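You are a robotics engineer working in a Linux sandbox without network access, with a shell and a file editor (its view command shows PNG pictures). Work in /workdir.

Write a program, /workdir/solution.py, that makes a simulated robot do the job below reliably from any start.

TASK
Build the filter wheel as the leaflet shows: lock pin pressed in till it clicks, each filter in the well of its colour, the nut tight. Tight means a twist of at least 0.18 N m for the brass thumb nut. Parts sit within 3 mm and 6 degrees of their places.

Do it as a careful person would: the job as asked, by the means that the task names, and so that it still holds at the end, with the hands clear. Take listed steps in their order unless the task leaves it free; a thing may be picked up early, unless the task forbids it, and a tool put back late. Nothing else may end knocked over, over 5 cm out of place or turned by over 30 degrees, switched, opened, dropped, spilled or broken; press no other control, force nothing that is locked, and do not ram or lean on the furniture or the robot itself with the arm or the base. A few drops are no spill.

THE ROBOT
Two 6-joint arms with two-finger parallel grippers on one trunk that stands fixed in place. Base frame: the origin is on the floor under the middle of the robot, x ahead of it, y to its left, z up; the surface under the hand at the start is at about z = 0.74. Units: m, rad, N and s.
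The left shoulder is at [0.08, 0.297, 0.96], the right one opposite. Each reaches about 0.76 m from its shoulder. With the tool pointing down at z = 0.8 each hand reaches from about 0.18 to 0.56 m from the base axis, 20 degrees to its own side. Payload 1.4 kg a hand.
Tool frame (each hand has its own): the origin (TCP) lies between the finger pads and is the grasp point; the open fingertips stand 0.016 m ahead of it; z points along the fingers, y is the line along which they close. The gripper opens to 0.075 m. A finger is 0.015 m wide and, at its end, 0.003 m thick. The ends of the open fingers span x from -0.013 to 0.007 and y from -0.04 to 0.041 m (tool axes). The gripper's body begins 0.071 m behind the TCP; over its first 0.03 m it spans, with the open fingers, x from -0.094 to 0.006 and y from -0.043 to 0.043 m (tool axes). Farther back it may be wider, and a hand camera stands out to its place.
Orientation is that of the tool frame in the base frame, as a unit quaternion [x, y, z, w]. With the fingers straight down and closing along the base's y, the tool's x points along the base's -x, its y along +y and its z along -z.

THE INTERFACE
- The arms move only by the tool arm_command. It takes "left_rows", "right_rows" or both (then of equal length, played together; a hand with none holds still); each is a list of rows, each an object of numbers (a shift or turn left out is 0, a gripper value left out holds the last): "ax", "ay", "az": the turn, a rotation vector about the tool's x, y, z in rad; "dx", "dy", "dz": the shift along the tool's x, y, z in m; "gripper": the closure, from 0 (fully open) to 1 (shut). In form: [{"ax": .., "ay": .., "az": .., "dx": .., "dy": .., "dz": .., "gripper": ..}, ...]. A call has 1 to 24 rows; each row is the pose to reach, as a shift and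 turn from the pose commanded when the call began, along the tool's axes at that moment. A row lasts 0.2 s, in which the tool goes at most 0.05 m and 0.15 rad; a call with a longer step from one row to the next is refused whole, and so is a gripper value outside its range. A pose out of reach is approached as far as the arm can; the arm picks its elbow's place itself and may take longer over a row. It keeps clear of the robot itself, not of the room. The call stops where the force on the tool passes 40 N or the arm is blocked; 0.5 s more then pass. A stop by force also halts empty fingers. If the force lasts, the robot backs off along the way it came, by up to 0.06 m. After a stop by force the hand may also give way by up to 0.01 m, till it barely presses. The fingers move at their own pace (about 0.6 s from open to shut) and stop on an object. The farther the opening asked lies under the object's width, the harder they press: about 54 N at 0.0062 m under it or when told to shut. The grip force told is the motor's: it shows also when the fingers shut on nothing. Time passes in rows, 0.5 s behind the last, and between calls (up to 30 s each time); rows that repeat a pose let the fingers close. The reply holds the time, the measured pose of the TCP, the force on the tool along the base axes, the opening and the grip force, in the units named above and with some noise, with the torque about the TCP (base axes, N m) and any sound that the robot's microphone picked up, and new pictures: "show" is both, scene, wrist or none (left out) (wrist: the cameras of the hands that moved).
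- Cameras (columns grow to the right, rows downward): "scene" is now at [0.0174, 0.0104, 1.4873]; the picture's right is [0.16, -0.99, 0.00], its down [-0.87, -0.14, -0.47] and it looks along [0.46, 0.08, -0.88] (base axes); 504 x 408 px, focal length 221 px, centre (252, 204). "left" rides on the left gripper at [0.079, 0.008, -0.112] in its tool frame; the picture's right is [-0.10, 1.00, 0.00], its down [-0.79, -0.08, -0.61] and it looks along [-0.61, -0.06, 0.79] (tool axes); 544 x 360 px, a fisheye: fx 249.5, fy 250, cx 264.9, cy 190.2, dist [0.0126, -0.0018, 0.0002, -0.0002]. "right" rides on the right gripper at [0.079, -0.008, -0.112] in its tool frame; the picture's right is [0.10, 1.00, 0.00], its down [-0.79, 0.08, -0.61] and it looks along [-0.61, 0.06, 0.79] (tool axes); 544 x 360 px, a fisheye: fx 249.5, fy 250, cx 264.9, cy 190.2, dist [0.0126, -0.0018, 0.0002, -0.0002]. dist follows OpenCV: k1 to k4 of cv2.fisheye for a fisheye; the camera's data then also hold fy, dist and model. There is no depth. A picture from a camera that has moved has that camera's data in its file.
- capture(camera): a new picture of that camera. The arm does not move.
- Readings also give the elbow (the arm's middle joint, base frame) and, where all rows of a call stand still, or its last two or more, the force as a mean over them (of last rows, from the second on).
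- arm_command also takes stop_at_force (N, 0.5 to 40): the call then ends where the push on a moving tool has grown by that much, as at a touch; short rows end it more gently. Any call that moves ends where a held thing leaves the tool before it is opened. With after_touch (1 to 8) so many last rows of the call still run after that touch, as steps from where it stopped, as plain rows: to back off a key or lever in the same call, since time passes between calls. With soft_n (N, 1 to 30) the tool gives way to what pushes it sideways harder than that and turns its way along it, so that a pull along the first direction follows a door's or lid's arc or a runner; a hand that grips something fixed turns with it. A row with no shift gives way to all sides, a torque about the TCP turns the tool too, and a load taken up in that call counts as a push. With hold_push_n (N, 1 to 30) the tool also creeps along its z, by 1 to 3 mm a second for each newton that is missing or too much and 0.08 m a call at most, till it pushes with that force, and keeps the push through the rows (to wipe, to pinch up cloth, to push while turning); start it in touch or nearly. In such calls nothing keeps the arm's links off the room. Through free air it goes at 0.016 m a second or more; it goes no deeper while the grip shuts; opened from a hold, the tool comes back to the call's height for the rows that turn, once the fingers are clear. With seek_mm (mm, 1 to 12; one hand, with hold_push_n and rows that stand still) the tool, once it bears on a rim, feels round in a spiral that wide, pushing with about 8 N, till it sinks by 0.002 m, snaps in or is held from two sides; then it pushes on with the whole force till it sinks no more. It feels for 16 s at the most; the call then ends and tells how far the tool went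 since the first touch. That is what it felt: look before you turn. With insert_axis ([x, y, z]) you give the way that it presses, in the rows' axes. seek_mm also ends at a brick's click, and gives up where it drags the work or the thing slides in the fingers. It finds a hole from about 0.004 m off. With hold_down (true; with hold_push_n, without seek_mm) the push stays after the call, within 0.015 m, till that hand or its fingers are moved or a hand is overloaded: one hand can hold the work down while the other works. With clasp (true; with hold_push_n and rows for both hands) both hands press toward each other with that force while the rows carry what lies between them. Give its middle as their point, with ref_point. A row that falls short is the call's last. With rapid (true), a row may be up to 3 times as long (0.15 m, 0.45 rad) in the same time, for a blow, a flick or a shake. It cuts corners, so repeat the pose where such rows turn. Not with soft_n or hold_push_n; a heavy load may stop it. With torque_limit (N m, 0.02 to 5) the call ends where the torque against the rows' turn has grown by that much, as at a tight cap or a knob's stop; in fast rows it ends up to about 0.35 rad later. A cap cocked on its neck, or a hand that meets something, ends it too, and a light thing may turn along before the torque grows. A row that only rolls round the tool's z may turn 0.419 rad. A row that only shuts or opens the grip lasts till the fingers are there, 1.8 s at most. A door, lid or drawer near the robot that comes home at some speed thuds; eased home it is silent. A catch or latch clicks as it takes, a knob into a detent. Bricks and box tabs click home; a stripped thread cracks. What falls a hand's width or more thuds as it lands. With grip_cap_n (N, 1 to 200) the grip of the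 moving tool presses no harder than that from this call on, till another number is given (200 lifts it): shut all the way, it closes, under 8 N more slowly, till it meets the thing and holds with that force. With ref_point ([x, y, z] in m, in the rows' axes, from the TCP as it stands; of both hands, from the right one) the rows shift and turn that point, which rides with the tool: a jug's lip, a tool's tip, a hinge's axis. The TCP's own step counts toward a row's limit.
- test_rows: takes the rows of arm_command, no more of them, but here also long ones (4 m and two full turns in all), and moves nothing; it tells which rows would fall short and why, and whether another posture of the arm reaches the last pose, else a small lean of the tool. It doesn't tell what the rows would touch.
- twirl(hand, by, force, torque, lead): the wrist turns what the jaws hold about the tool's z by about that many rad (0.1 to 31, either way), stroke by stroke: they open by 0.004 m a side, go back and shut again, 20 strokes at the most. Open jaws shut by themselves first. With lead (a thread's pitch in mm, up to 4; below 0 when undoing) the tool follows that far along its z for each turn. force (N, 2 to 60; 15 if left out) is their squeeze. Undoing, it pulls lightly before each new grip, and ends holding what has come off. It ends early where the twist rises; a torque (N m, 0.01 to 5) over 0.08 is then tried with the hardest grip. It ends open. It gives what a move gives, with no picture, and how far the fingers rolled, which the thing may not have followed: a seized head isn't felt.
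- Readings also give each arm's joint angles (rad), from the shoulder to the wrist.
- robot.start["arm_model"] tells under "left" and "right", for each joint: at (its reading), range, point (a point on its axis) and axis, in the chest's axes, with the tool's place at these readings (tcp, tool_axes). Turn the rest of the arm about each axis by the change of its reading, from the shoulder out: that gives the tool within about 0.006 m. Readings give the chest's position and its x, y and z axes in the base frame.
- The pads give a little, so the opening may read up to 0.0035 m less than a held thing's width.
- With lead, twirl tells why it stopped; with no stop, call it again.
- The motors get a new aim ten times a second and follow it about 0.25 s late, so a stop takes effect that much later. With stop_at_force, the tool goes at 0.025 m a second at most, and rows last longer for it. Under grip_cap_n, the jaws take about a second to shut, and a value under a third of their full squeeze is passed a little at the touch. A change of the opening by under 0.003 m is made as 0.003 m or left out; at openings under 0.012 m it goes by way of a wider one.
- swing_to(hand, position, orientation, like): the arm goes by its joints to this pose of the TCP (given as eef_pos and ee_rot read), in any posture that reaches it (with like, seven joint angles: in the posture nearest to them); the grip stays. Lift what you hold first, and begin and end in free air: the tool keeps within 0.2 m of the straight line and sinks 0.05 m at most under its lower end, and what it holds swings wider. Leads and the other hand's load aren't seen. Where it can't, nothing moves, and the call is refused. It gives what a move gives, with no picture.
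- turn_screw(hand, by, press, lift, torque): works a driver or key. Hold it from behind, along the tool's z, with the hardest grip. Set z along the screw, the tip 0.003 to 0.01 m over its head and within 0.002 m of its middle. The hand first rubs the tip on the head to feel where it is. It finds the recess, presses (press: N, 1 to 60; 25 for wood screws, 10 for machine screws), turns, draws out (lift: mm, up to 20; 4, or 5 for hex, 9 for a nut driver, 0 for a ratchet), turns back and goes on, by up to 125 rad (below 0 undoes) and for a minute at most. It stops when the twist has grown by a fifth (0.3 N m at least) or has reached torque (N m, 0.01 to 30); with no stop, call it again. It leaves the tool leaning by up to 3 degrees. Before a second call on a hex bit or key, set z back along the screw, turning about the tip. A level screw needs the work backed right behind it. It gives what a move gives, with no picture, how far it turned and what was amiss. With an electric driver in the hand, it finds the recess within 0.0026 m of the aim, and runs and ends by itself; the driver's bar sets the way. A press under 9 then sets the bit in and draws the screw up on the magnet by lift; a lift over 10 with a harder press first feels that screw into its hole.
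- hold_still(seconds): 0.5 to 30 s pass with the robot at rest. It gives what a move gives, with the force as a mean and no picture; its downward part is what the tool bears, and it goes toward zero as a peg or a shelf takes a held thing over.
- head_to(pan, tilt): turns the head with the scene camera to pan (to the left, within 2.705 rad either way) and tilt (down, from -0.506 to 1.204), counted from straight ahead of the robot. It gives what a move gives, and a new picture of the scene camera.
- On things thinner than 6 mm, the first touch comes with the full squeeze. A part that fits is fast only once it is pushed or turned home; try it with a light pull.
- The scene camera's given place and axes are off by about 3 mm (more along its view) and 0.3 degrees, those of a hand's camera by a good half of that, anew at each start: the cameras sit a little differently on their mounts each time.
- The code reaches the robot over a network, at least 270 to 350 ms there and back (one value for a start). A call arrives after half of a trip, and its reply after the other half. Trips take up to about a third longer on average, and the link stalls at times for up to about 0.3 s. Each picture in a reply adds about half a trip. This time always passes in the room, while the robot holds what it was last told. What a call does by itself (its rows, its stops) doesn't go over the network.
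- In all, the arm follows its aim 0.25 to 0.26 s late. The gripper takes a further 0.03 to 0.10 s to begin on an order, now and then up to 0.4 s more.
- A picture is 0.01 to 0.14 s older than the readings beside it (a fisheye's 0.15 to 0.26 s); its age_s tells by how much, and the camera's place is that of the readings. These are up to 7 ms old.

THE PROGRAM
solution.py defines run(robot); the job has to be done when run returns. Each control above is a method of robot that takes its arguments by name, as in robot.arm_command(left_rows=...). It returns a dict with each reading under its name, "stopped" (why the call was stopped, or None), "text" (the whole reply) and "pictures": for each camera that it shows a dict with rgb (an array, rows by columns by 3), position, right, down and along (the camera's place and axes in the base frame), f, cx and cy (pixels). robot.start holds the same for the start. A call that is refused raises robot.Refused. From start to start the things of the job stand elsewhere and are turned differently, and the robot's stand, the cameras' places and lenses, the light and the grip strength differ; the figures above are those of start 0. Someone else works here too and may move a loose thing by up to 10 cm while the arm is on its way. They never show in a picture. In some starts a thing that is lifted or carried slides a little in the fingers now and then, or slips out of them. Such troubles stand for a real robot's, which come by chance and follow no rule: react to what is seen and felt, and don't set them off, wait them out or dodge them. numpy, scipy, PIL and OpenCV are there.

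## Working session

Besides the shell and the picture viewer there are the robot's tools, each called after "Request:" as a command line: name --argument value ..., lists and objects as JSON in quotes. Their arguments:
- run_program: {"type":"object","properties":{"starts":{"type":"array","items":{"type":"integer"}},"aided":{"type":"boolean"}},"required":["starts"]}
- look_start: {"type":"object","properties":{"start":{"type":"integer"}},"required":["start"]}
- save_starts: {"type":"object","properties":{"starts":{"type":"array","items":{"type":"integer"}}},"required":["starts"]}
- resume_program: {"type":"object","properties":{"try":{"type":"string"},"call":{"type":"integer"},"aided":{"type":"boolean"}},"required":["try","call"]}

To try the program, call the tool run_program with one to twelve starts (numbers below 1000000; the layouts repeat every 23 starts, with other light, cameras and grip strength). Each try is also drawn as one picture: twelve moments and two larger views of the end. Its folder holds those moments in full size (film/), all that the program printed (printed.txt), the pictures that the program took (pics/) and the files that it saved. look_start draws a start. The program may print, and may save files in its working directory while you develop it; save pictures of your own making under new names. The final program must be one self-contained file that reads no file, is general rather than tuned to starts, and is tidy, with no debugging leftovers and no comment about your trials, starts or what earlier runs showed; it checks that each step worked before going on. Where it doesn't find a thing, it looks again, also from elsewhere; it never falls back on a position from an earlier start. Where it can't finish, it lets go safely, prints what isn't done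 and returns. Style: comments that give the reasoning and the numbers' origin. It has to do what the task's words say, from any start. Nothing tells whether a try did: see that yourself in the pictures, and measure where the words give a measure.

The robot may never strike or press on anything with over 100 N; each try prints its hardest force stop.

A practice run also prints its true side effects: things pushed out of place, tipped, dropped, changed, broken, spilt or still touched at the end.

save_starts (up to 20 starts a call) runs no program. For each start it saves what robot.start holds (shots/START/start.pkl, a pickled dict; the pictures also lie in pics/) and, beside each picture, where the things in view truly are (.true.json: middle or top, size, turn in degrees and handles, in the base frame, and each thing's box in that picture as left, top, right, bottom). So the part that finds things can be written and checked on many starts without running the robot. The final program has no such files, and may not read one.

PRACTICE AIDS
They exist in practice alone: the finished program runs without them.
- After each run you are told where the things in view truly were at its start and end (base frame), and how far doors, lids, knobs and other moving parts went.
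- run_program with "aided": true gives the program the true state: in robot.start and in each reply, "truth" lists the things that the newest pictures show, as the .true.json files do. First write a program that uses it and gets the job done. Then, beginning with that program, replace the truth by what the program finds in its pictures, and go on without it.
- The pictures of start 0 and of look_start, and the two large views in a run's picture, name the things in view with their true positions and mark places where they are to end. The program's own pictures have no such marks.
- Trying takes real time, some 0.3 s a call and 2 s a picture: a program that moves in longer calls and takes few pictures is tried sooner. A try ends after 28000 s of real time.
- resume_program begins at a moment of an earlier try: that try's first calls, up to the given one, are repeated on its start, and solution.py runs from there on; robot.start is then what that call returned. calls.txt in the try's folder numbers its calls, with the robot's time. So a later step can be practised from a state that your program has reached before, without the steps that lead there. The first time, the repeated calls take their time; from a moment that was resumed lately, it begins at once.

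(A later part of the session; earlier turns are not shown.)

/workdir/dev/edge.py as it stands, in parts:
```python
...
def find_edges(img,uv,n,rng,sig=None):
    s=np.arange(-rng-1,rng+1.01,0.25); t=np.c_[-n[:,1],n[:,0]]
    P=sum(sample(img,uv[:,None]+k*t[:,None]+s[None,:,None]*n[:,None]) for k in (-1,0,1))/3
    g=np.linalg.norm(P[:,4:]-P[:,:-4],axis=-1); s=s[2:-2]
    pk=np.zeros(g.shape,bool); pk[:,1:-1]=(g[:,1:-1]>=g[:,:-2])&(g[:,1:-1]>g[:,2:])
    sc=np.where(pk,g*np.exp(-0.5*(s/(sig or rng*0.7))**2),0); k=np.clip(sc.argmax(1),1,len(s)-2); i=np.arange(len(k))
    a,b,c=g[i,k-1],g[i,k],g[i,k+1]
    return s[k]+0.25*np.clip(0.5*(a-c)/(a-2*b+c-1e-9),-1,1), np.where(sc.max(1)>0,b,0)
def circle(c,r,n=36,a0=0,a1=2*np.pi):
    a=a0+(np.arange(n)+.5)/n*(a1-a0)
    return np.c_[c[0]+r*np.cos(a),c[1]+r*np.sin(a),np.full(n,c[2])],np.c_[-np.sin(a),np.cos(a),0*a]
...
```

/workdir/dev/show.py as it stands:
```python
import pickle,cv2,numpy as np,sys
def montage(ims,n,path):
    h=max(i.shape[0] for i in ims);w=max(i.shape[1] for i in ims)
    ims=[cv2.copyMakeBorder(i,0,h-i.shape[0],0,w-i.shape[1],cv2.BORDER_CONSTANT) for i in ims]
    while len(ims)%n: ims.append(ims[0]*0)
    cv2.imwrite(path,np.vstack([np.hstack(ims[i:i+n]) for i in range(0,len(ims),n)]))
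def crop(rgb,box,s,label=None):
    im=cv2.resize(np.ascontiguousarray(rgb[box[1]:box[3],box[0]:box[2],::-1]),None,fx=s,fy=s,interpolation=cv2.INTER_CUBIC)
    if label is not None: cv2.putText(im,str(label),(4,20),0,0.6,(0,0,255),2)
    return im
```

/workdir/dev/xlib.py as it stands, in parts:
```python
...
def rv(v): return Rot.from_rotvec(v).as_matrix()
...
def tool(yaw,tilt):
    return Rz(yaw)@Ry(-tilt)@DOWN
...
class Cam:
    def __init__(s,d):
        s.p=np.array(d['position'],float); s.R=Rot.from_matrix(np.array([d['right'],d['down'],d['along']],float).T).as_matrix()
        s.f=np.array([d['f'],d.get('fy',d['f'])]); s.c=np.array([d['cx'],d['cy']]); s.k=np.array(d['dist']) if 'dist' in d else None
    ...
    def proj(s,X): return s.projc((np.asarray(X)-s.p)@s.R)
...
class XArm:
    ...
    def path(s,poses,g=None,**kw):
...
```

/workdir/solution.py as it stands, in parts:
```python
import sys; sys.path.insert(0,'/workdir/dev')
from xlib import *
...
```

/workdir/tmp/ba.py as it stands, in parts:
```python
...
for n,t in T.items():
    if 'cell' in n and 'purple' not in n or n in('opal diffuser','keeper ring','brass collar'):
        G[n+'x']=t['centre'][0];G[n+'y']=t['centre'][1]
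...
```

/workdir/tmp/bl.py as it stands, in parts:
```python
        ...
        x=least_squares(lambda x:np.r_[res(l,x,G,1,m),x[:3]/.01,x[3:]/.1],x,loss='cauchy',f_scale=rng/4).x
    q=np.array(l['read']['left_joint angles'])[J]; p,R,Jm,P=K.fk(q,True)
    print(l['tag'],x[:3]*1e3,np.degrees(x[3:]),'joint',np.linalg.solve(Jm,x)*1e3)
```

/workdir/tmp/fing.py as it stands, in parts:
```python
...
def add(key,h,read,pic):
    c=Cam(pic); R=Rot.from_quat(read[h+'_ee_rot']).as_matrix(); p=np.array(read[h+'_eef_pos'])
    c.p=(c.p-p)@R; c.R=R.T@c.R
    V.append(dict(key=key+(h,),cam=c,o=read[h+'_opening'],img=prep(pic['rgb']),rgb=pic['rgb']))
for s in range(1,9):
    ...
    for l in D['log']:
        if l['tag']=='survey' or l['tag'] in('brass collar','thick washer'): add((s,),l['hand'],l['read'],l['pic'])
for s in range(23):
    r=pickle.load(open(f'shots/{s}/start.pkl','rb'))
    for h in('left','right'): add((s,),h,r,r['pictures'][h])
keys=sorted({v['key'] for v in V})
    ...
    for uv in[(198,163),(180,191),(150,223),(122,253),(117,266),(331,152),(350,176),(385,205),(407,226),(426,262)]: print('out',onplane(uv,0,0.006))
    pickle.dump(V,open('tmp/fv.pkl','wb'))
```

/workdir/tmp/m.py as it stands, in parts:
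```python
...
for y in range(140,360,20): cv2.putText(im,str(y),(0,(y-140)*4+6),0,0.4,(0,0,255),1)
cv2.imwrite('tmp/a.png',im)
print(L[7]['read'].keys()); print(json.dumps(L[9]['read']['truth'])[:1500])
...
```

```bash
cd /workdir && export OMP_NUM_THREADS=1 && cat > tmp/fing2.py <<'E'
import sys; sys.path.insert(0,'dev')
from edge import *
from show import *
import copy
np.set_printoptions(linewidth=200,suppress=True,precision=2)
V=pickle.load(open('tmp/fv.pkl','rb')); keys=sorted({v['key'] for v in V})
# I1, I0, T0, T1, O1, O2
G=np.array([[-40,0,-30],[-5,0,16.5],[5,0,16.5],[5,3,16.5],[7,6.5,-11],[10,18,-42]])*1e-3
SEG=[(0,1,14,.05,.95),(1,2,3,.2,.8),(2,3,1,.4,.6),(3,4,8,.1,.92),(4,5,8,.1,.9)]
def pts(G,o):
    P=[];T=[];I=[]
    for s in(-1,1):
        W=G.copy(); W[:,1]=s*(o/2+G[:,1])
        for k,(a,b,n,t0,t1) in enumerate(SEG):
            t=np.linspace(t0,t1,n) if n>1 else np.array([.5]); P.append(W[a]+t[:,None]*(W[b]-W[a])); T.append(np.tile(W[b]-W[a],(n,1))); I+=[k+(s>0)*5]*n
    T=np.vstack(T); return np.vstack(P),T/np.linalg.norm(T,axis=1)[:,None],np.array(I)
M={k:np.zeros(6) for k in keys}
def cam(v,m):
    c=copy.copy(v['cam']); c.p=c.p+m[:3]; c.R=rv(m[3:])@c.R; return c
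free=[(0,0),(1,0),(1,2),(2,0),(2,2),(3,1),(3,0),(3,2),(4,0),(4,1),(4,2),(5,0),(5,1)]
G0=G.copy()
for it,rng in enumerate([7,5,4,3,2,2,2,1.5]):
    n=len(free)+6*len(keys); A=np.zeros((n,n)); b=np.zeros(n); R=[];II=[]
    for v in V:
        m=M[v['key']]; c=cam(v,m); P,T,I=pts(G,v['o']); uv=c.proj(P); t=c.proj(P+1e-4*T)-uv; t/=np.linalg.norm(t,axis=1)[:,None]; nn=np.c_[-t[:,1],t[:,0]]
        d,g=find_edges(v['img'],uv,nn,rng); ok=g>25
        Jm=np.zeros((len(P),n))
        for j,(a,bb) in enumerate(free):
            G2=G.copy();G2[a,bb]+=1e-5; Jm[:,j]=((c.proj(pts(G2,v['o'])[0])-uv)*nn).sum(1)/1e-5
        k0=len(free)+6*keys.index(v['key'])
        for j in range(6):
            m2=m.copy();m2[j]+=1e-5; Jm[:,k0+j]=((cam(v,m2).proj(P)-uv)*nn).sum(1)/1e-5
        w=ok/(1+(d/(rng/3))**2)/0.5**2
        A+=Jm.T@(Jm*w[:,None]); b+=Jm.T@(w*d); R.append(np.where(ok,d,np.nan))
    pr=np.r_[np.full(len(free),.005),np.tile([.0012]*3+[.003]*3,len(keys))]
    x=np.r_[[G[a,b_]-G0[a,b_] for a,b_ in free],np.concatenate([M[k] for k in keys])]
    dx=np.linalg.solve(A+np.diag(pr**-2),b-x*pr**-2)
    for j,(a,bb) in enumerate(free): G[a,bb]+=dx[j]
    for i,k in enumerate(keys): M[k]=M[k]+dx[len(free)+6*i:][:6]
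    R=np.array(R); print(it,np.nanmedian(np.abs(R))*1.48)
print(G*1e3); print(np.nanmedian(R,0)); print(np.nanmedian(np.abs(R),0))
for h in('left','right'):
    X=np.array([M[k] for k in keys if k[1]==h])*1e3; print(h,X.mean(0),X.std(0))
print(np.array([M[k] for k in keys[2:18]])*1e3)
ims=[]
for v in V[:6]+V[7:10]:
    c=cam(v,M[v['key']]); im=crop(v['rgb'],(130,140,410,280),2); P,T,I=pts(G,v['o'])
    for u in c.proj(P): cv2.circle(im,tuple(np.round((u-[130,140]+.5)*2-.5).astype(int)),1,(0,0,255),-1)
    ims.append(im)
montage(ims,3,'tmp/a.png')
E
python tmp/fing2.py
```

```text
0 2.892645666450262
1 0.4532532176375389
2 0.2848738647997379
3 0.25247507214546205
4 0.2354235780239105
5 0.22118200331926346
6 0.2202139002084732
7 0.21838249877095223
[[-38.29   0.   -30.  ]
 [ -7.26   0.    16.01]
 [  6.25   0.    16.66]
 [  6.58   2.81  16.42]
 [  6.72   7.62 -11.26]
 [  6.91  20.22 -42.  ]]
[-0.38 -0.38 -0.37 -0.32 -0.21 -0.14 -0.01  0.07  0.15  0.21  0.13 -0.01 -0.17 -0.36 -0.01  0.1   0.03 -0.06 -0.05  0.01  0.   -0.01 -0.02 -0.03 -0.04 -0.03 -0.03  0.   -0.02 -0.01 -0.   -0.01 -0.
 -0.03  0.51  0.42  0.37  0.29  0.14  0.03 -0.07 -0.1  -0.2  -0.25 -0.17  0.02  0.12  0.39  0.01 -0.07  0.01  0.12  0.1  -0.03  0.01 -0.01  0.   -0.   -0.01 -0.   -0.01 -0.02 -0.02 -0.02 -0.04 -0.02
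 -0.02 -0.03]
[0.46 0.44 0.39 0.45 0.36 0.28 0.25 0.21 0.24 0.23 0.17 0.14 0.22 0.45 0.15 0.13 0.12 0.11 0.1  0.08 0.1  0.09 0.08 0.1  0.08 0.1  0.07 0.09 0.09 0.09 0.09 0.1  0.13 0.1  0.57 0.59 0.48 0.36 0.31
 0.26 0.27 0.25 0.24 0.25 0.2  0.14 0.2  0.41 0.16 0.15 0.12 0.13 0.13 0.11 0.12 0.1  0.08 0.1  0.09 0.11 0.11 0.1  0.12 0.11 0.09 0.12 0.1  0.09]
left [-0.14  0.33 -0.75 -0.13 -0.06  0.24] [1.32 1.14 1.42 1.64 1.26 1.1 ]
right [ 0.14  0.5   0.75 -2.18  0.07 -0.43] [1.7  1.27 1.72 1.37 1.68 1.36]
[[-0.21  2.14 -2.43  4.15 -0.08 -1.04]
 [-3.37  0.64  4.23 -2.62 -4.33  0.07]
 [ 1.25  0.74 -1.43 -1.56  1.28  1.73]
 [-0.04  1.3   1.5  -0.14  2.22 -2.87]
 [-1.39 -1.57 -2.54  0.64 -1.88  0.91]
 [-1.83  1.6   2.38 -2.11  2.67 -1.49]
 [ 0.27  1.19 -1.57  0.68  0.11  2.16]
 [ 0.01 -0.79  3.15 -1.45  0.49 -1.95]
 [-0.79 -0.26 -1.67 -2.78 -0.87 -0.15]
 [-0.43 -1.67  1.6  -0.52 -3.64 -0.45]
 [-0.68  2.52 -0.43 -4.13  2.36  1.78]
 [ 1.97  1.26 -0.31 -2.66  0.44 -1.64]
 [ 1.03  0.87  0.24 -0.13  3.   -1.29]
 [ 2.39 -0.72  0.19 -4.07  1.32  1.31]
 [ 0.63  0.36 -0.4  -0.09 -1.73 -1.09]
 [-0.22  0.52  1.81 -3.74 -0.61 -1.66]]
```

View /workdir/tmp/a.png

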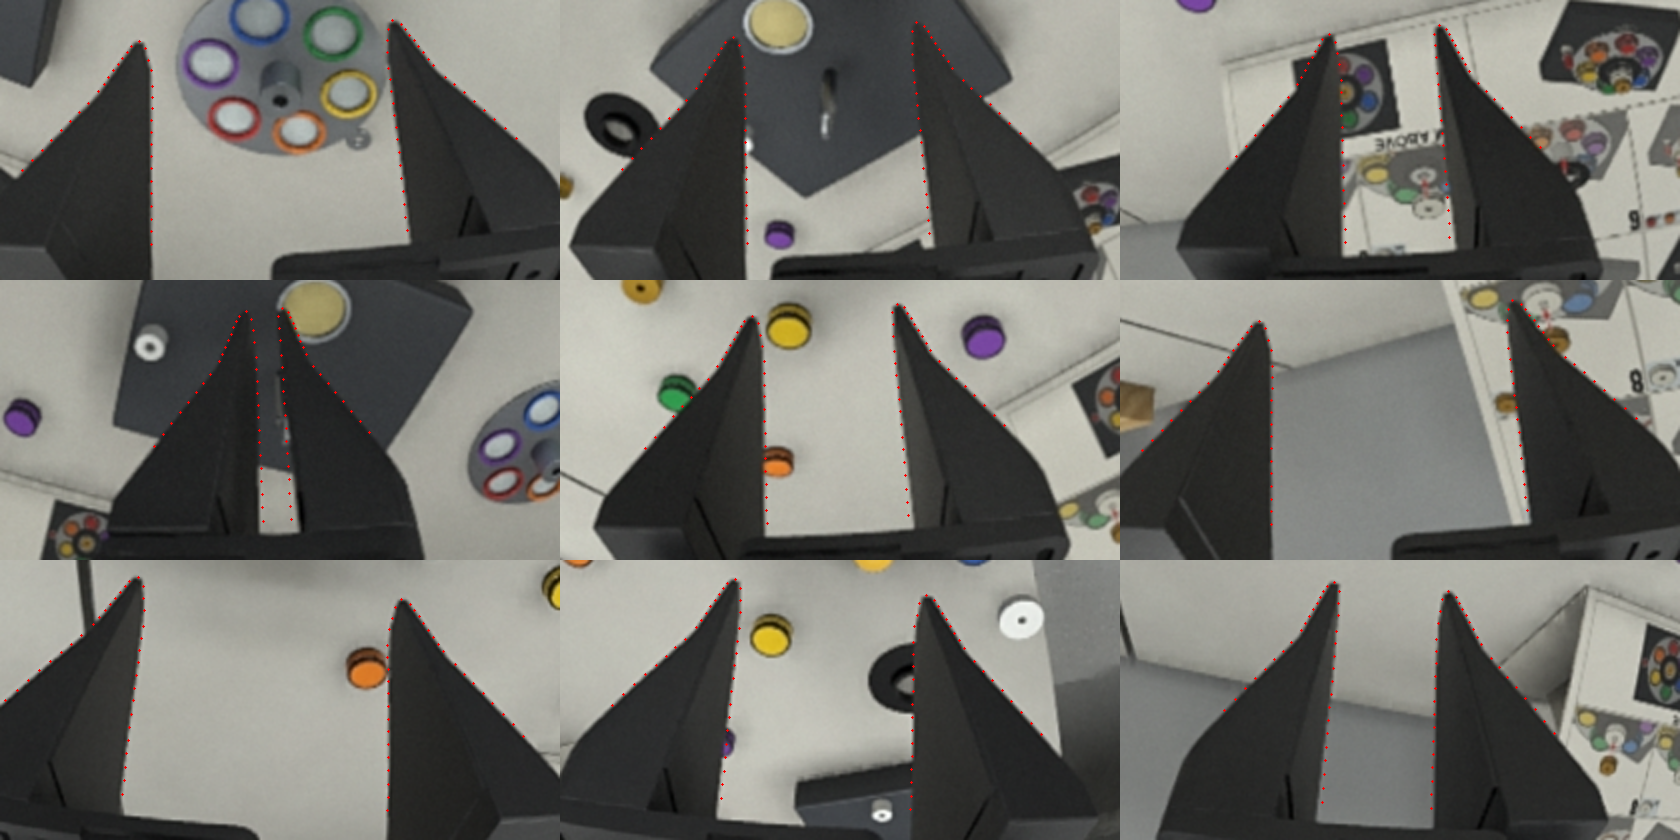

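```bash
cd /workdir && export OMP_NUM_THREADS=1 && sed -i 's/^free=.*/free=[(0,0),(0,1),(1,0),(1,1),(1,2),(2,0),(2,2),(3,1),(3,0),(3,2),(4,0),(4,1),(4,2),(5,0),(5,1)]/; s/\[.0012\]\*3+\[.003\]\*3/[.0017]*3+[.003]*3/; s/enumerate(\[7,5,4,3,2,2,2,1.5\])/enumerate([7,5,4,3,3,2,2,2,1.5])/' tmp/fing2.py && cat >> tmp/fing2.py <<'E'
X=[]
for k in keys:
    v=[v for v in V if v['key']==k][0]; c=v['cam']; c2=cam(v,M[k]); tip=np.array([0,0,.016])
    X.append(np.r_[((tip-c2.p)@c2.R-(tip-c.p)@c.R)*1e3])
X=np.array(X); print('tip shift in cam axes',X.mean(0),X.std(0))
E
python tmp/fing2.py | head -24; python tmp/fing2.py | tail -1
```

```text
0 2.892645666450262
1 0.4091969230771065
2 0.20271303951740266
3 0.1819782215356827
4 0.17087875038385392
5 0.1768733976781368
6 0.17197838187217712
7 0.16520759254693984
8 0.17067696988582612
[[-46.16   1.78 -30.  ]
 [ -6.88  -0.47  13.82]
 [  5.98   0.    16.85]
 [  6.57   2.69  17.09]
 [  6.65   7.67 -11.18]
 [  6.8   20.36 -42.  ]]
[-0.16 -0.17 -0.12 -0.07 -0.02  0.02  0.09  0.11  0.17  0.25  0.17  0.   -0.18 -0.52 -0.13  0.09  0.   -0.16 -0.14  0.02  0.01 -0.01 -0.03 -0.01 -0.04 -0.04 -0.04 -0.   -0.02 -0.02 -0.02 -0.04 -0.01
 -0.05  0.04  0.05  0.06  0.01  0.01 -0.06 -0.14 -0.18 -0.2  -0.24 -0.18  0.04  0.21  0.49  0.1  -0.1   0.03  0.14  0.2   0.    0.03  0.01 -0.02  0.   -0.01 -0.01 -0.02 -0.02 -0.01 -0.02 -0.03 -0.03
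 -0.02 -0.02]
[0.17 0.18 0.14 0.13 0.14 0.12 0.14 0.15 0.18 0.25 0.2  0.1  0.19 0.52 0.22 0.16 0.13 0.2  0.16 0.08 0.09 0.06 0.07 0.08 0.09 0.07 0.06 0.07 0.07 0.06 0.07 0.07 0.06 0.08 0.13 0.14 0.16 0.15 0.13
 0.14 0.16 0.19 0.2  0.26 0.19 0.13 0.23 0.49 0.17 0.18 0.11 0.21 0.21 0.08 0.1  0.1  0.07 0.06 0.07 0.09 0.08 0.06 0.07 0.06 0.06 0.07 0.08 0.06]
left [-0.13  0.26 -0.75 -0.38 -0.01 -0.72] [1.36 1.16 1.5  1.63 1.19 1.34]
right [ 0.17  0.56  0.73 -2.21  0.01  0.48] [1.71 1.33 1.78 1.24 1.67 1.16]
[[-0.17  1.92 -2.44  3.7  -0.07 -3.12]
 [-3.31  0.76  4.22 -2.25 -4.65  1.14]
tip shift in cam axes [-0.6  -0.01  0.01] [1.33 1.28 2.05]
```

```bash
cd /workdir && cat > tmp/m.py <<'E'
import sys; sys.path.insert(0,'dev')
from show import *
from xlib import *
D=pickle.load(open('runs/008_start2/log.pkl','rb'))
L=D['log']
B={6:(265,122),7:(265,113),9:(268,123),10:(267,120)}
ims=[]
for s in (2,4):
  D=pickle.load(open(f'runs/008_start{s}/log.pkl','rb'))
  for l in D['log']:
    if l['tag'] in('survey','filter turret','green filter cell','blue filter cell','orange filter cell'): continue
    t=[t for t in l['read']['truth'] if t['name']==l['tag']]
    if not t: continue
    t=t[0]; b=t.get('box'); 
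    if b is None: print(t); u=Cam(l['pic']).proj(t['centre'])
    else: u=[(b[0]+b[2])/2,(b[1]+b[3])/2] if not isinstance(b,dict) else None
    if u is None: print(b); continue
    w=60 if 'keeper' in l['tag'] else 40
    x,y=int(np.clip(u[0],w,543-w)),int(np.clip(u[1],w,359-w))
    ims.append(crop(l['pic']['rgb'],(x-w,y-w,x+w,y+w),160/w,l['tag']))
montage(ims,5,'tmp/a.png')
E
python tmp/m.py | head -5
```

```text
{'name': 'opal diffuser', 'centre': [0.354, 0.337, 0.746], 'size': [0.036, 0.036, 0.012], 'yaw': 56.0, 'tilt': 0, 'foot_top_z': [0.74, 0.752]}
{'name': 'brass collar', 'centre': [0.464, 0.552, 0.747], 'size': [0.024, 0.024, 0.014], 'yaw': -87.0, 'tilt': 0, 'foot_top_z': [0.74, 0.754]}
{'name': 'lock pin', 'centre': [0.339, 0.266, 0.747], 'size': [0.014, 0.014, 0.034], 'yaw': -160.0, 'tilt': 90, 'foot_top_z': [0.74, 0.754]}
{'name': 'pin holder', 'centre': [0.375, 0.475, 0.75], 'size': [0.048, 0.048, 0.02], 'yaw': -90.0, 'tilt': 0, 'foot_top_z': [0.74, 0.76]}
{'name': 'red filter cell', 'centre': [0.415, -0.052, 0.748], 'size': [0.032, 0.032, 0.016], 'yaw': -152.0, 'tilt': 0, 'foot_top_z': [0.74, 0.756]}
```

View /workdir/tmp/a.png

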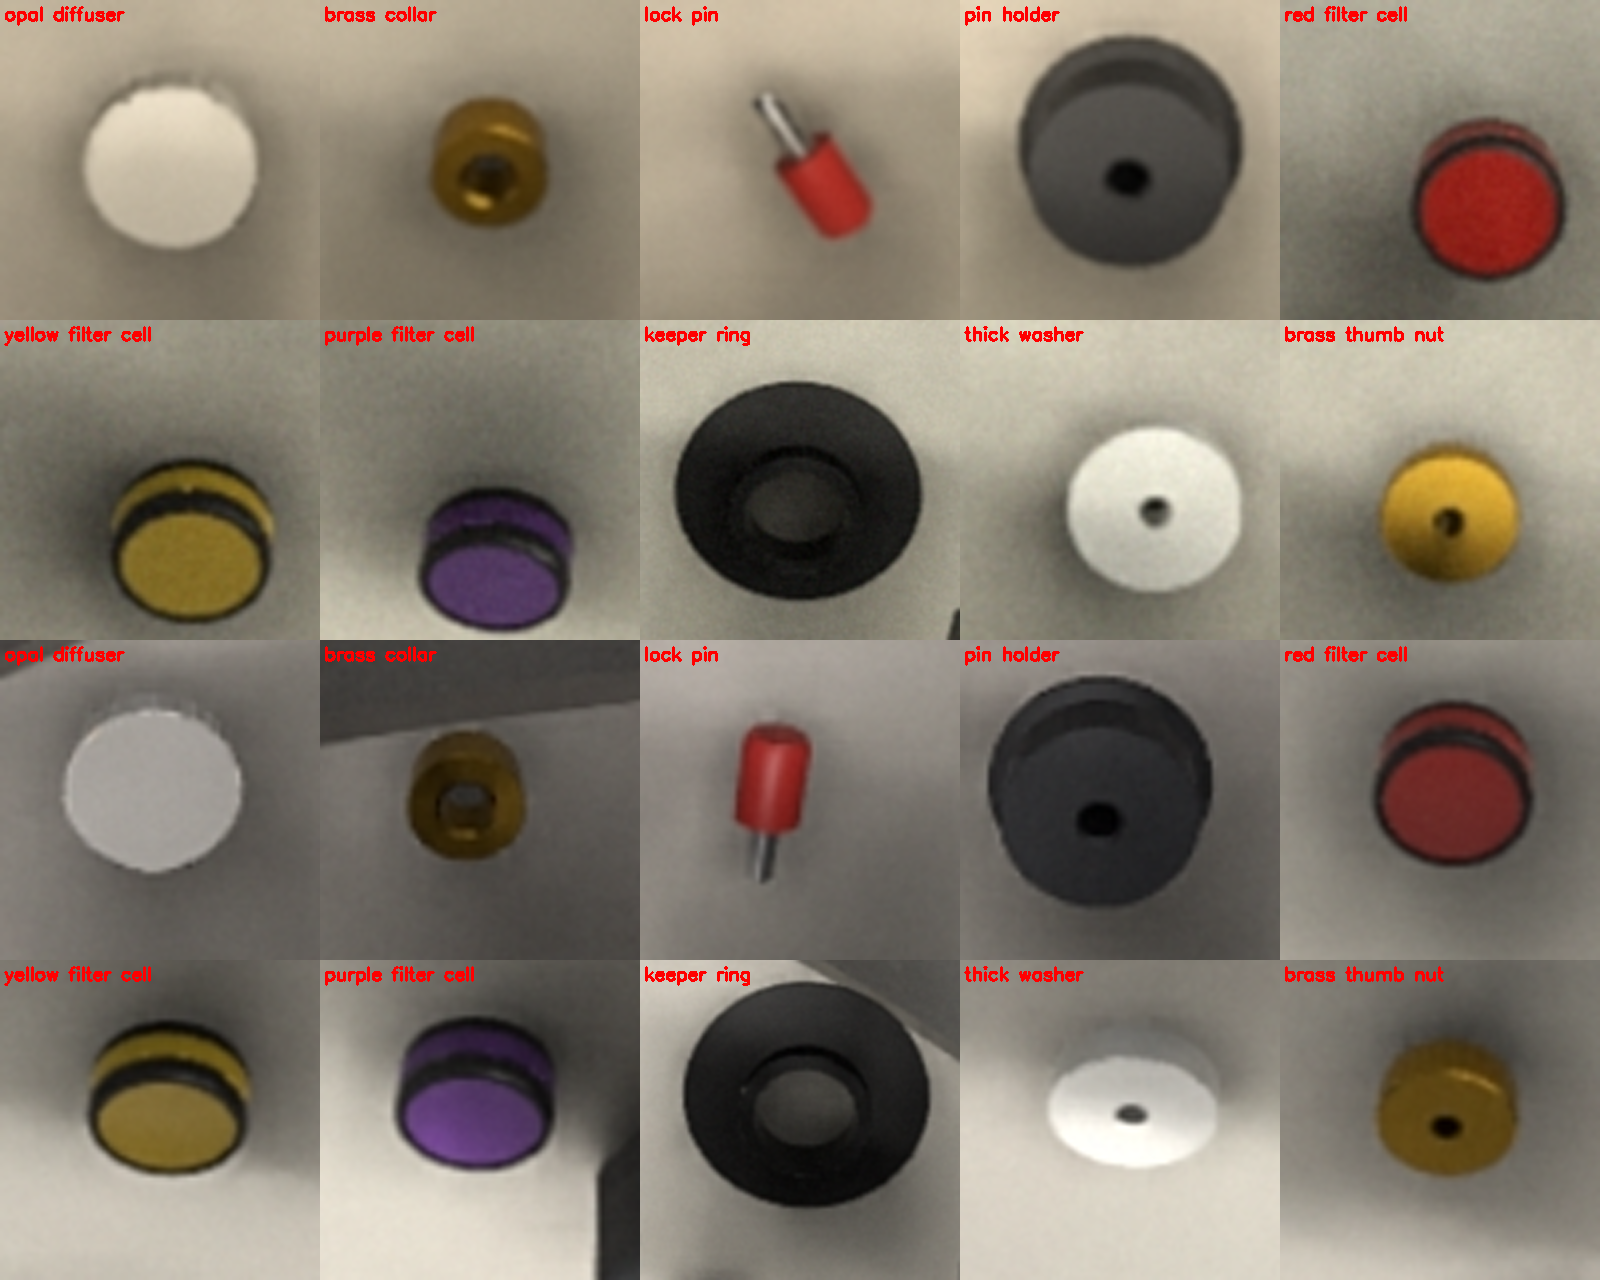

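```bash
mkdir -p /workdir/src && cd /workdir && cat > src/a_geom.py <<'E'
import itertools

import cv2
import numpy as np
from scipy.spatial.transform import Rotation

MM = 1e-3
DEG = np.pi / 180
TABLE = 0.74
EX, EY, EZ = np.eye(3)
DOWN = np.diag([-1.0, 1.0, -1.0])       # fingers straight down, closing along the base's y


class Trouble(Exception):
    """A step did not work out."""


# ---------------------------------------------------------------- geometry

def rot(vector):
    return cv2.Rodrigues(np.asarray(vector, float))[0]


def rotvec(R):
    return Rotation.from_matrix(R).as_rotvec()


def unit(v):
    return v / (np.linalg.norm(v, axis=-1, keepdims=True) + 1e-12)


def skew(v):
    return np.array([[0, -v[2], v[1]], [v[2], 0, -v[0]], [-v[1], v[0], 0]])


def wrap(angle):
    return (angle + np.pi) % (2 * np.pi) - np.pi


def heading(v):
    return np.arctan2(v[1], v[0])


def polar(radius, angle, z=0.0):
    return np.array([radius * np.cos(angle), radius * np.sin(angle), z])


def attitude(yaw, lean):
    """Tool axes for fingers that lean from the vertical toward the direction yaw.

    With a positive lean the hand's camera is on the low side."""
    return rot(yaw * EZ) @ rot(-lean * EY) @ DOWN


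class Lens:
    """Pinhole or OpenCV fisheye projection, in the camera's axes."""

    def __init__(self, picture):
        self.f = np.array([picture['f'], picture.get('fy', picture['f'])], float)
        self.centre = np.array([picture['cx'], picture['cy']], float)
        self.bend = None if picture.get('dist') is None else [*picture['dist'][::-1], 1.0]

    def project(self, points):
        if self.bend is None:
            return points[..., :2] / np.maximum(points[..., 2:], MM) * self.f + self.centre
        off = np.linalg.norm(points[..., :2], axis=-1, keepdims=True) + 1e-12
        angle = np.arctan2(off, points[..., 2:])
        return points[..., :2] * angle * np.polyval(self.bend, angle ** 2) / off * self.f + self.centre

    def rays(self, pixels):
        flat = (pixels - self.centre) / self.f
        off = np.linalg.norm(flat, axis=-1, keepdims=True) + 1e-12
        if self.bend is None:
            angle = np.arctan(off)
        else:
            angle = off
            for _ in range(3):
                angle = off / np.polyval(self.bend, angle ** 2)
        return np.concatenate([flat / off * np.sin(angle), np.cos(angle)], -1)


class Chain:
    """Kinematics of one arm, from robot.start['arm_model']."""

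    JOINTS = [0, 1, 3, 4, 5, 6]         # the third of the seven readings is no real joint

    def __init__(self, start, side):
        model = start['arm_model'][side]
        origin, axes = np.array(start['chest position']), np.array(start['chest axes']).T
        self.home = np.array(model['at'])[self.JOINTS]
        self.low, self.high = np.array(model['range'])[self.JOINTS].T
        self.points = np.array(model['point'])[self.JOINTS] @ axes.T + origin
        self.axes = unit(np.array(model['axis'])[self.JOINTS] @ axes.T)
        self.tcp = axes @ model['tcp'] + origin
        self.tool = Rotation.from_matrix(axes @ np.array(model['tool_axes']).T).as_matrix()
        self.shoulder = self.points[0]

    def forward(self, q):
        """Tool place, tool axes, 6 x 6 Jacobian, and a point on each joint's axis."""
        R, shift = np.eye(3), np.zeros(3)
        axes, points = np.empty((6, 3)), np.empty((6, 3))
        for i in range(6):
            axes[i], points[i] = R @ self.axes[i], R @ self.points[i] + shift
            R = R @ rot(self.axes[i] * (q[i] - self.home[i]))
            shift = points[i] - R @ self.points[i]
        p = R @ self.tcp + shift
        return p, R @ self.tool, np.hstack([np.cross(axes, p - points), axes]).T, points

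    def inverse(self, p, R, guess, margin=0.0):
        """Joint angles for a tool pose, kept a margin from their stops; None if out of reach."""
        weight = np.array([1, 1, 1, 0.3, 0.3, 0.3])
        q, last = np.array(guess), np.inf
        for _ in range(40):
            here, turned, J, _ = self.forward(q)
            miss = np.r_[p - here, cv2.Rodrigues(R @ turned.T)[0].ravel()] * weight
            size = np.abs(miss).max()
            if size < 2e-5:
                return q
            if abs(last - size) < 0.002 * size:
                break
            J, last = J * weight[:, None], size
            step = np.linalg.solve(J.T @ J + 2e-5 * np.eye(6), J.T @ miss)
            step *= min(1, 0.5 / np.abs(step).max())
            q = np.clip(q + step, self.low + margin, self.high - margin)
        return None

    def loads(self, q):
        """Each joint's torque from 1 kg at the elbow, at the wrist and in the hand, in N m."""
        p, R, J, points = self.forward(q)
        torque = np.zeros(6)
        for place, carriers in ((points[2], 2), (points[3], 3), (p + R @ [-0.04, 0, -0.13], 6)):
            moments = np.cross(place - points[:carriers], -9.81 * EZ)
            torque[:carriers] += np.sum(J[3:, :carriers].T * moments, axis=1)
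        return torque

E
cat > src/b_shapes.py <<'E'

# ---------------------------------------------------------------- shapes
#
# Sizes are in mm, each part with its origin in the middle of its underside. They are the
# parts' own, as measured with the hand cameras. Colours are linear RGB over the table's.

BLACK, GREY, STEEL = (0.035, 0.035, 0.035), (0.5, 0.53, 0.58), (1.0, 1.02, 1.08)
WHITE, BRASS, SLATE = (1.5, 1.55, 1.65), (0.55, 0.27, 0.015), (0.085, 0.09, 0.11)
GLOW, DARK = (1.1, 0.9, 0.4), (0.05, 0.05, 0.05)
TINTS = {'purple': (0.3, 0.07, 0.6), 'blue': (0.05, 0.24, 0.9), 'green': (0.04, 0.45, 0.12),
         'yellow': (1.1, 0.8, 0.05), 'orange': (1.2, 0.33, 0.04), 'red': (0.8, 0.05, 0.05)}
# The wells lie on a 52 mm circle, at these angles from the turret's tab.
WELLS = {name: polar(52 * MM, angle * DEG) for name, angle in
         dict(purple=210, blue=150, green=90, yellow=30, orange=330, red=270).items()}
WINDOW = np.array([0, -52, 38]) * MM
SOCKET = np.array([88, 0, 38]) * MM


class Tube:
    """An upright cylinder, perhaps with holes (x, y, radius) right through it."""

    def __init__(self, colour, radius, low, high, at=(0, 0), bore=0, holes=(), bevel=0.0,
                 edges='top foot wall bore'):
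        self.colour, self.edges = np.array(colour), edges.split()
        self.radius, self.low, self.high, self.bevel = np.array([radius, low, high, bevel]) * MM
        self.at, self.bore = np.array([*at[:2], 0]) * MM, bore * MM
        self.holes = [np.array(hole) * MM for hole in ([(*at[:2], bore)] if bore else holes)]
        self.middle = self.at + EZ * (self.low + self.high) / 2
        self.span = np.hypot(self.radius, (self.high - self.low) / 2)

    @staticmethod
    def chord(origin, rays, x, y, radius):
        """Where rays enter and leave an endless upright cylinder (NaN for a miss)."""
        offset, flat = origin[:2] - (x, y), rays[:, :2]
        a, b = np.sum(flat * flat, axis=1) + 1e-12, flat @ offset
        square = b * b - a * (offset @ offset - radius ** 2)
        root = np.sqrt(np.where(square > 0, square, np.nan))
        return (-b - root) / a, (-b + root) / a

    def hit(self, origin, rays):
        """Distance along each ray (inf for a miss) and the surface's normal there."""
        faces = (np.array([[self.low], [self.high]]) - origin[2]) / (rays[:, 2] + 1e-12)
        enter, leave = self.chord(origin, rays, *self.at[:2], self.radius)
        near, far = np.maximum(enter, faces.min(0)), np.minimum(leave, faces.max(0))
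        outward = (origin + near[:, None] * rays - self.at) * [1, 1, 0] / self.radius
        normals = np.where((near > enter)[:, None], -np.sign(rays[:, 2:]) * EZ, outward)
        for hole in self.holes:
            enter, leave = self.chord(origin, rays, *hole)
            inside = (enter < near) & (near < leave)
            near = np.where(inside, leave, near)
            normals[inside] = -0.8 * EZ     # little light gets into a hole
        return np.where((near < far) & (near > 0), near, np.inf), normals

    def curves(self, step):
        """Edges as (points, tangents, outward directions, radius of rounding)."""
        rims = (('top', self.radius - self.bevel, self.high - self.bevel, 1, 1, self.bevel),
                ('foot', self.radius - self.bevel, self.low + self.bevel, 1, -1, self.bevel),
                ('bore', self.bore, self.high, -1, 1, 0))
        for name, radius, z, out, up, rounding in rims:
            if name in self.edges and radius > 0:
                count = int(np.clip(2 * np.pi * radius / step, 8, 80))
                angles = (np.arange(count) + 0.5) * 2 * np.pi / count
                radial = np.c_[np.cos(angles), np.sin(angles), 0 * angles]
                yield (self.at + radius * radial + z * EZ, np.cross(EZ, radial),
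                       unit(out * radial + up * EZ), rounding, name)
        if 'wall' in self.edges:
            for sense in (1, -1):
                yield line(self.at + (self.low + self.bevel) * EZ,
                           self.at + (self.high - self.bevel) * EZ, step, None, self.radius,
                           'wall', sense)

    def gap(self, points):
        """Distance of points from the solid, holes not counted; negative inside."""
        out = np.linalg.norm((points - self.at)[:, :2], axis=1) - self.radius
        up = np.maximum(self.low - points[:, 2], points[:, 2] - self.high)
        return np.hypot(np.maximum(out, 0), np.maximum(up, 0)) + np.minimum(np.maximum(out, up), 0)


def line(a, b, step, outward, rounding, name, sense=1):
    count = int(np.clip(np.linalg.norm(b - a) / step, 1, 30))
    points = a + np.outer((np.arange(count) + 0.5) / count, b - a)
    tangents = np.tile(sense * unit(b - a), (count, 1))
    return points, tangents, None if outward is None else np.tile(outward, (count, 1)), rounding, name


class Block:
    """A convex solid: all points with normal . point <= offset for each (normal, offset)."""

    def __init__(self, colour, planes, middle, span, lines=()):
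        planes = np.array(planes, float)
        planes /= np.linalg.norm(planes[:, :3], axis=1, keepdims=True)
        self.colour, self.normals, self.offsets = np.array(colour), planes[:, :3], planes[:, 3] * MM
        self.middle, self.span, self.lines = np.array(middle) * MM, span * MM, lines

    def hit(self, origin, rays):
        slope = rays @ self.normals.T + 1e-12
        reach = (self.offsets - self.normals @ origin) / slope
        entries = np.where(slope < 0, reach, -np.inf)
        near, far = entries.max(1), np.where(slope > 0, reach, np.inf).min(1)
        return np.where((near < far) & (near > 0), near, np.inf), self.normals[entries.argmax(1)]

    def curves(self, step):
        for k, (a, b, outward, rounding) in enumerate(self.lines):
            yield line(np.array(a) * MM, np.array(b) * MM, step, unit(np.array(outward, float)),
                       rounding * MM, k)

    def gap(self, points):
        beyond = points @ self.normals.T - self.offsets
        return beyond.max(1)


def box(colour, low, high, rounding=None):
    """An upright box; with a radius of rounding its twelve edges can be fitted to a picture."""
    low, high = np.array(low, float), np.array(high, float)
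    middle, half, lines = (low + high) / 2, (high - low) / 2, []
    if rounding is not None:
        for axis, signs in itertools.product(range(3), itertools.product((-1, 1), repeat=2)):
            outward, along = np.insert(signs, axis, 0), np.eye(3)[axis] * (half[axis] - 2 * rounding)
            centre = middle + outward * (half - rounding)
            lines.append((centre - along, centre + along, outward, rounding))
    planes = np.vstack([np.c_[np.eye(3), high], -np.c_[np.eye(3), low]])
    return Block(colour, planes, middle, np.linalg.norm(half), lines)


def cell(tint):
    return [Tube(BLACK, 16, 0, 16, bevel=0.8),
            Tube(tint, 16.1, 3.5, 11.5, edges='top foot'),
            Tube(tint, 14, 16, 16.1, edges='top')]


SHAPES = {
    'lamp': [box(SLATE, (-102, -88, 0), (102, 88, 38), rounding=3.5),
             Tube(STEEL, 22, 38, 41, at=WINDOW / MM, bore=18.5, edges='top foot'),
             Tube(GLOW, 18.5, 38, 38.2, at=WINDOW / MM, edges=''),
             Tube(STEEL, 9, 38, 51, at=SOCKET / MM, bore=3),
             Tube(SLATE, 5, 38, 86, edges=''),
             Tube(GREY, 3, 86, 104, edges='')],
    'turret': [Tube(GREY, 78, 0, 4.5, holes=[(*well[:2] / MM, 14) for well in WELLS.values()],
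                    edges='top foot'),
               Tube(GREY, 10, 0, 4.4, at=SOCKET / MM, bore=3, edges='top foot bore'),
               Tube(GREY, 15, 4.5, 34, bore=5.5, edges='top wall bore'),
               *[Tube(TINTS[name], 20.5, 4.5, 9, at=well / MM, bore=16.5, edges='top foot bore')
                 for name, well in WELLS.items()]],
    'collar': [Tube(BRASS, 12, 0, 14, bore=5.5, bevel=0.8)],
    'diffuser': [Tube(WHITE, 18, 0, 12, edges='top')],
    'pin': [Tube(TINTS['red'], 7, 14, 34, bevel=0.8), Tube(GREY, 2.5, 0, 14, edges='wall')],
    'holder': [Tube(SLATE, 24, 0, 4, edges='top foot'), Tube(SLATE, 20, 4, 20, bore=4, edges='top wall')],
    **{name: cell(tint) for name, tint in TINTS.items()},
    'keeper': [Tube(BLACK, 39, 0, 2.5, bore=15.7, edges='top foot'), Tube(BLACK, 19.5, 2.5, 14, bore=15.7)],
    'washer': [Tube(WHITE, 18, 0, 10, bore=3.5, edges='top bore')],
    'nut': [Tube(BRASS, 14, 0, 15, bore=3, bevel=0.8)],
}


def hand_shape(opening):
    """The two wedge fingers and the gripper's body, in the tool's axes."""
    solids, half = [], opening / 2 / MM
    for s in (-1, 1):
        common = [(1, 0, 0, 6.6), (0, -s, 0, -half), (0, 0, 1, 16.8), (0, 0, -1, 75),
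                  (-1, 0, 0.895, 19.3), (0, s, 0, half + 24)]
        corners = [(-34, 1.1, -16.5), (-6.9, -0.5, 13.8), (6, 0, 16.85), (6.6, 2.7, 17.1),
                   (6.65, 7.67, -11.2), (6.8, 20.4, -42)]
        corners = [(x, s * (half + y), z) for x, y, z in corners]
        outline = [(a, b, out, 0) for a, b, out in
                   zip(corners, corners[1:], [(0, -s, 0), (0, -s, 0), EZ, (0, s, 0), (0, s, 0)])]
        middle = (-30, s * (half + 10), -35)
        solids += [Block(DARK, common + [(0, s, 0.176, half + 5.7)], middle, 70, outline),
                   Block(DARK, common + [(0, s, 0.412, half + 3.1)], middle, 70)]
    # The body is marked as of unknown colour, which masks it in the pictures.
    return solids + [box((np.nan,) * 3, (-94, -max(half + 30, 55), -200), (9, max(half + 30, 55), -57))]

E
cat > src/c_vision.py <<'E'

# ---------------------------------------------------------------- what is where
#
# One Kalman filter holds the errors of all poses: parts, cameras, and the arms' joints. The
# pictures then place the parts relative to the real fingers, whatever the motors read.

class Belief:
    def __init__(self):
        self.x, self.P = np.zeros(0), np.zeros((0, 0))

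    def add(self, spread):
        slot = np.arange(len(spread)) + len(self.x)
        self.x, self.P = np.pad(self.x, (0, len(slot))), np.pad(self.P, (0, len(slot)))
        self.loosen(slot, spread)
        return slot

    def loosen(self, slot, spread):
        self.P[slot, slot] += np.square(spread)

    def fade(self, slot, keep, spread):
        """Keep only a share of what is known about these errors."""
        self.x[slot] *= keep
        self.P[slot] *= np.reshape(keep, (-1, 1))
        self.P[:, slot] *= keep
        self.loosen(slot, np.sqrt(1 - np.square(keep)) * spread)

    def solve(self, prior, H, miss, weight):
        """One Gauss-Newton step on the measurements and the prior; gives the new covariance."""
        weighted = H.T * weight
        P = np.linalg.solve(np.eye(len(prior)) + self.P @ weighted @ H, self.P)
        self.x = prior + P @ (weighted @ (miss + H @ (self.x - prior)))
        return (P + P.T) / 2


def spreads(side, up, tilt, turn):
    """Standard deviations of a pose, from mm and degrees."""
    return np.array([side * MM, side * MM, up * MM, tilt * DEG, tilt * DEG, turn * DEG])


class Frame:
    """A pose relative to a parent frame (None: the base), with six errors in the belief."""

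    def __init__(self, belief, parent, p, R, spread):
        self.belief, self.slot = belief, belief.add(np.zeros(6))
        self.put(parent, p, R, spread)

    def put(self, parent, p, R, spread):
        self.parent, self.p, self.R = parent, np.array(p, float), R
        self.belief.fade(self.slot, np.zeros(6), spread)

    def local(self):
        error = self.belief.x[self.slot]
        return self.p + error[:3], rot(error[3:]) @ self.R

    def pose(self):
        p, R = self.local()
        if self.parent is None:
            return p, R
        origin, axes = self.parent.pose()
        return origin + axes @ p, axes @ R

    def point(self, offset):
        p, R = self.pose()
        return p + R @ offset

    def jacobian(self, at):
        """How each error shifts (rows 0-2) and turns (3-5) a point that rides on this frame."""
        if self.parent is None:
            J, axes = np.zeros((6, len(self.belief.x))), np.eye(3)
        else:
            J, axes = self.parent.jacobian(at), self.parent.pose()[1]
        J[:3, self.slot[:3]] = J[3:, self.slot[3:]] = axes
        J[:3, self.slot[3:]] = -skew(at - self.pose()[0]) @ axes
        return J

    def attach(self, parent, spread):
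        """From now on ride on another frame, from the present pose and with what is known of it."""
        (p, R), (origin, axes) = self.pose(), parent.pose()
        change = np.eye(len(self.belief.x))
        change[self.slot] = np.kron(np.eye(2), axes.T) @ (self.jacobian(p) - parent.jacobian(p))
        self.belief.P = change @ self.belief.P @ change.T
        self.belief.x[self.slot] = 0
        self.parent, self.p, self.R = parent, axes.T @ (p - origin), axes.T @ R
        self.belief.loosen(self.slot, spread)


class Body(Frame):
    """A part: a frame with a shape."""

    def __init__(self, belief, name):
        super().__init__(belief, None, np.zeros(3), np.eye(3), np.zeros(6))
        self.name, self.solids, self.known = name, SHAPES[name], False
        self.middle = self.solids[0].middle
        self.span = max(np.linalg.norm(s.middle - self.middle) + s.span for s in self.solids)
        self.loose = np.zeros(6)        # how it can get out of place where it is now


class Hand:
    """The true pose of a tool. The joints are off from their readings by a constant, by a sag
    that goes with their load, and by a rest that changes as the arm moves (play, mostly)."""

    OFFSET = np.full(6, 0.03)
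    SAG = np.array([0, 0.004, 0.006, 0.02, 0.02, 0.02])     # rad per N m of Chain.loads
    REST = np.array([2.5, 2, 2, 3, 3, 3]) * 1e-3
    name = 'hand'

    def __init__(self, belief, start, side):
        self.belief, self.side, self.chain = belief, side, Chain(start, side)
        self.slot = belief.add(np.r_[self.OFFSET, self.SAG, self.REST])
        self.q = self.pictured = np.array(start[side + '_joint angles'])[Chain.JOINTS]
        self.read(start)
        picture, R = start['pictures'][side], self.read_R
        place = R.T @ (picture['position'] - self.read_p)
        self.camera = Frame(belief, self, place, R.T @ camera_axes(picture), spreads(1.6, 1.8, 0.15, 0.15))
        self.middle, self.span = np.array([-0.02, 0, -0.03]), 0.2

    def read(self, reply):
        q = np.array(reply[self.side + '_joint angles'])[Chain.JOINTS]
        keep = np.full(6, np.exp(-np.linalg.norm(q - self.q) / 1.0))
        keep[0] *= np.exp(-abs(q[0] - self.q[0]) / 0.01)    # the base joint has play both ways
        self.belief.fade(self.slot[12:], keep, self.REST)
        self.q, self.torque = q, self.chain.loads(q)
        self.read_p = np.array(reply[self.side + '_eef_pos'])
        self.model_p, self.read_R = self.chain.forward(q)[:2]
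        self.opening = reply[self.side + '_opening']
        self.solids = hand_shape(self.opening)

    def error(self, torque):
        offset, sag, rest = self.belief.x[self.slot].reshape(3, 6)
        return offset + sag * torque + rest

    def pose(self):
        # The place is read more finely than the joint angles, so only the difference is modelled.
        p, R = self.chain.forward(self.q + self.error(self.torque))[:2]
        return p + self.read_p - self.model_p, R

    def jacobian(self, at):
        p, _, joints, _ = self.chain.forward(self.q + self.error(self.torque))
        joints[:3] -= skew(at - p) @ joints[3:]
        J = np.zeros((6, len(self.belief.x)))
        J[:, self.slot] = np.hstack([joints, joints * self.torque, joints])
        return J


def camera_axes(picture):
    axes = np.array([picture['right'], picture['down'], picture['along']], float).T
    return Rotation.from_matrix(axes).as_matrix()


def cast(scene, eye, rays):
    """Trace rays into a list of (body, place, axes): distance, colour, and index of the body."""
    depth, colour = np.full(len(rays), np.inf), np.ones((len(rays), 3))
    owner = np.full(len(rays), -1)
    for k, (body, p, R) in enumerate(scene):
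        origin, local = (eye - p) @ R, rays @ R
        if not passing(origin, local, body).size:
            continue
        for solid in body.solids:
            some = passing(origin, local, solid)
            if some.size:
                reach, normals = solid.hit(origin, local[some])
                first = reach < depth[some]
                some = some[first]
                depth[some], owner[some] = reach[first], k
                colour[some] = np.outer(0.62 + 0.38 * normals[first] @ R[2], solid.colour)
    return depth, colour, owner


def passing(origin, rays, thing):
    """Which rays pass through a thing's bounding sphere."""
    offset = thing.middle - origin
    square = offset @ offset - thing.span ** 2
    return np.flatnonzero(rays @ offset > (np.sqrt(square) if square > 0 else -np.inf))


def sample(image, pixels, how=cv2.INTER_LINEAR):
    return cv2.remap(image, pixels.astype(np.float32), None, how, borderMode=cv2.BORDER_REPLICATE)


def features(colour):
    """Log brightness and two log colour ratios: a shadow or a colour cast only shifts them."""
    mix = np.array([[1, 1, 1], [2.5, -2.5, 0], [1.25, 1.25, -2.5]]).T / 3
    floor = 0.05 + 0.08 * colour.max(-1, keepdims=True)
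    return (np.log(colour + floor) @ mix).astype(np.float32)


class View:
    """A picture, and the frame of the camera that took it."""

    def __init__(self, picture, camera):
        self.camera, self.lens = camera, Lens(picture)
        # Blur mixes light, not its code, so edges are measured in linear light.
        light = (np.asarray(picture['rgb'], np.float32) / 255) ** 2.2
        self.size = np.array(light.shape[1::-1])
        # The table is the largest bright surface; its colour serves as white.
        flat = light[::4, ::4].reshape(-1, 3)
        ranked = flat[np.argsort(flat.sum(1))]
        white = np.median(ranked[int(0.7 * len(flat)):int(0.95 * len(flat))], axis=0)
        self.light = light / white
        self.features = features(self.light)

    def project(self, points):
        p, R = self.camera.pose()
        return self.lens.project((points - p) @ R)

    def rays(self, pixels):
        return self.lens.rays(pixels) @ self.camera.pose()[1].T

    def inside(self, pixels):
        ok = np.all((pixels > 3) & (pixels < self.size - 4), axis=-1)
        if self.lens.bend is not None:      # the fisheye's corners are black
            ok &= np.linalg.norm(pixels - self.lens.centre, axis=-1) < 258
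        return ok

    def slopes(self, points):
        """Pixels per metre at these points: one 2 x 3 matrix each."""
        moved = self.project(points[:, None] + np.vstack([np.zeros(3), 1e-5 * np.eye(3)]))
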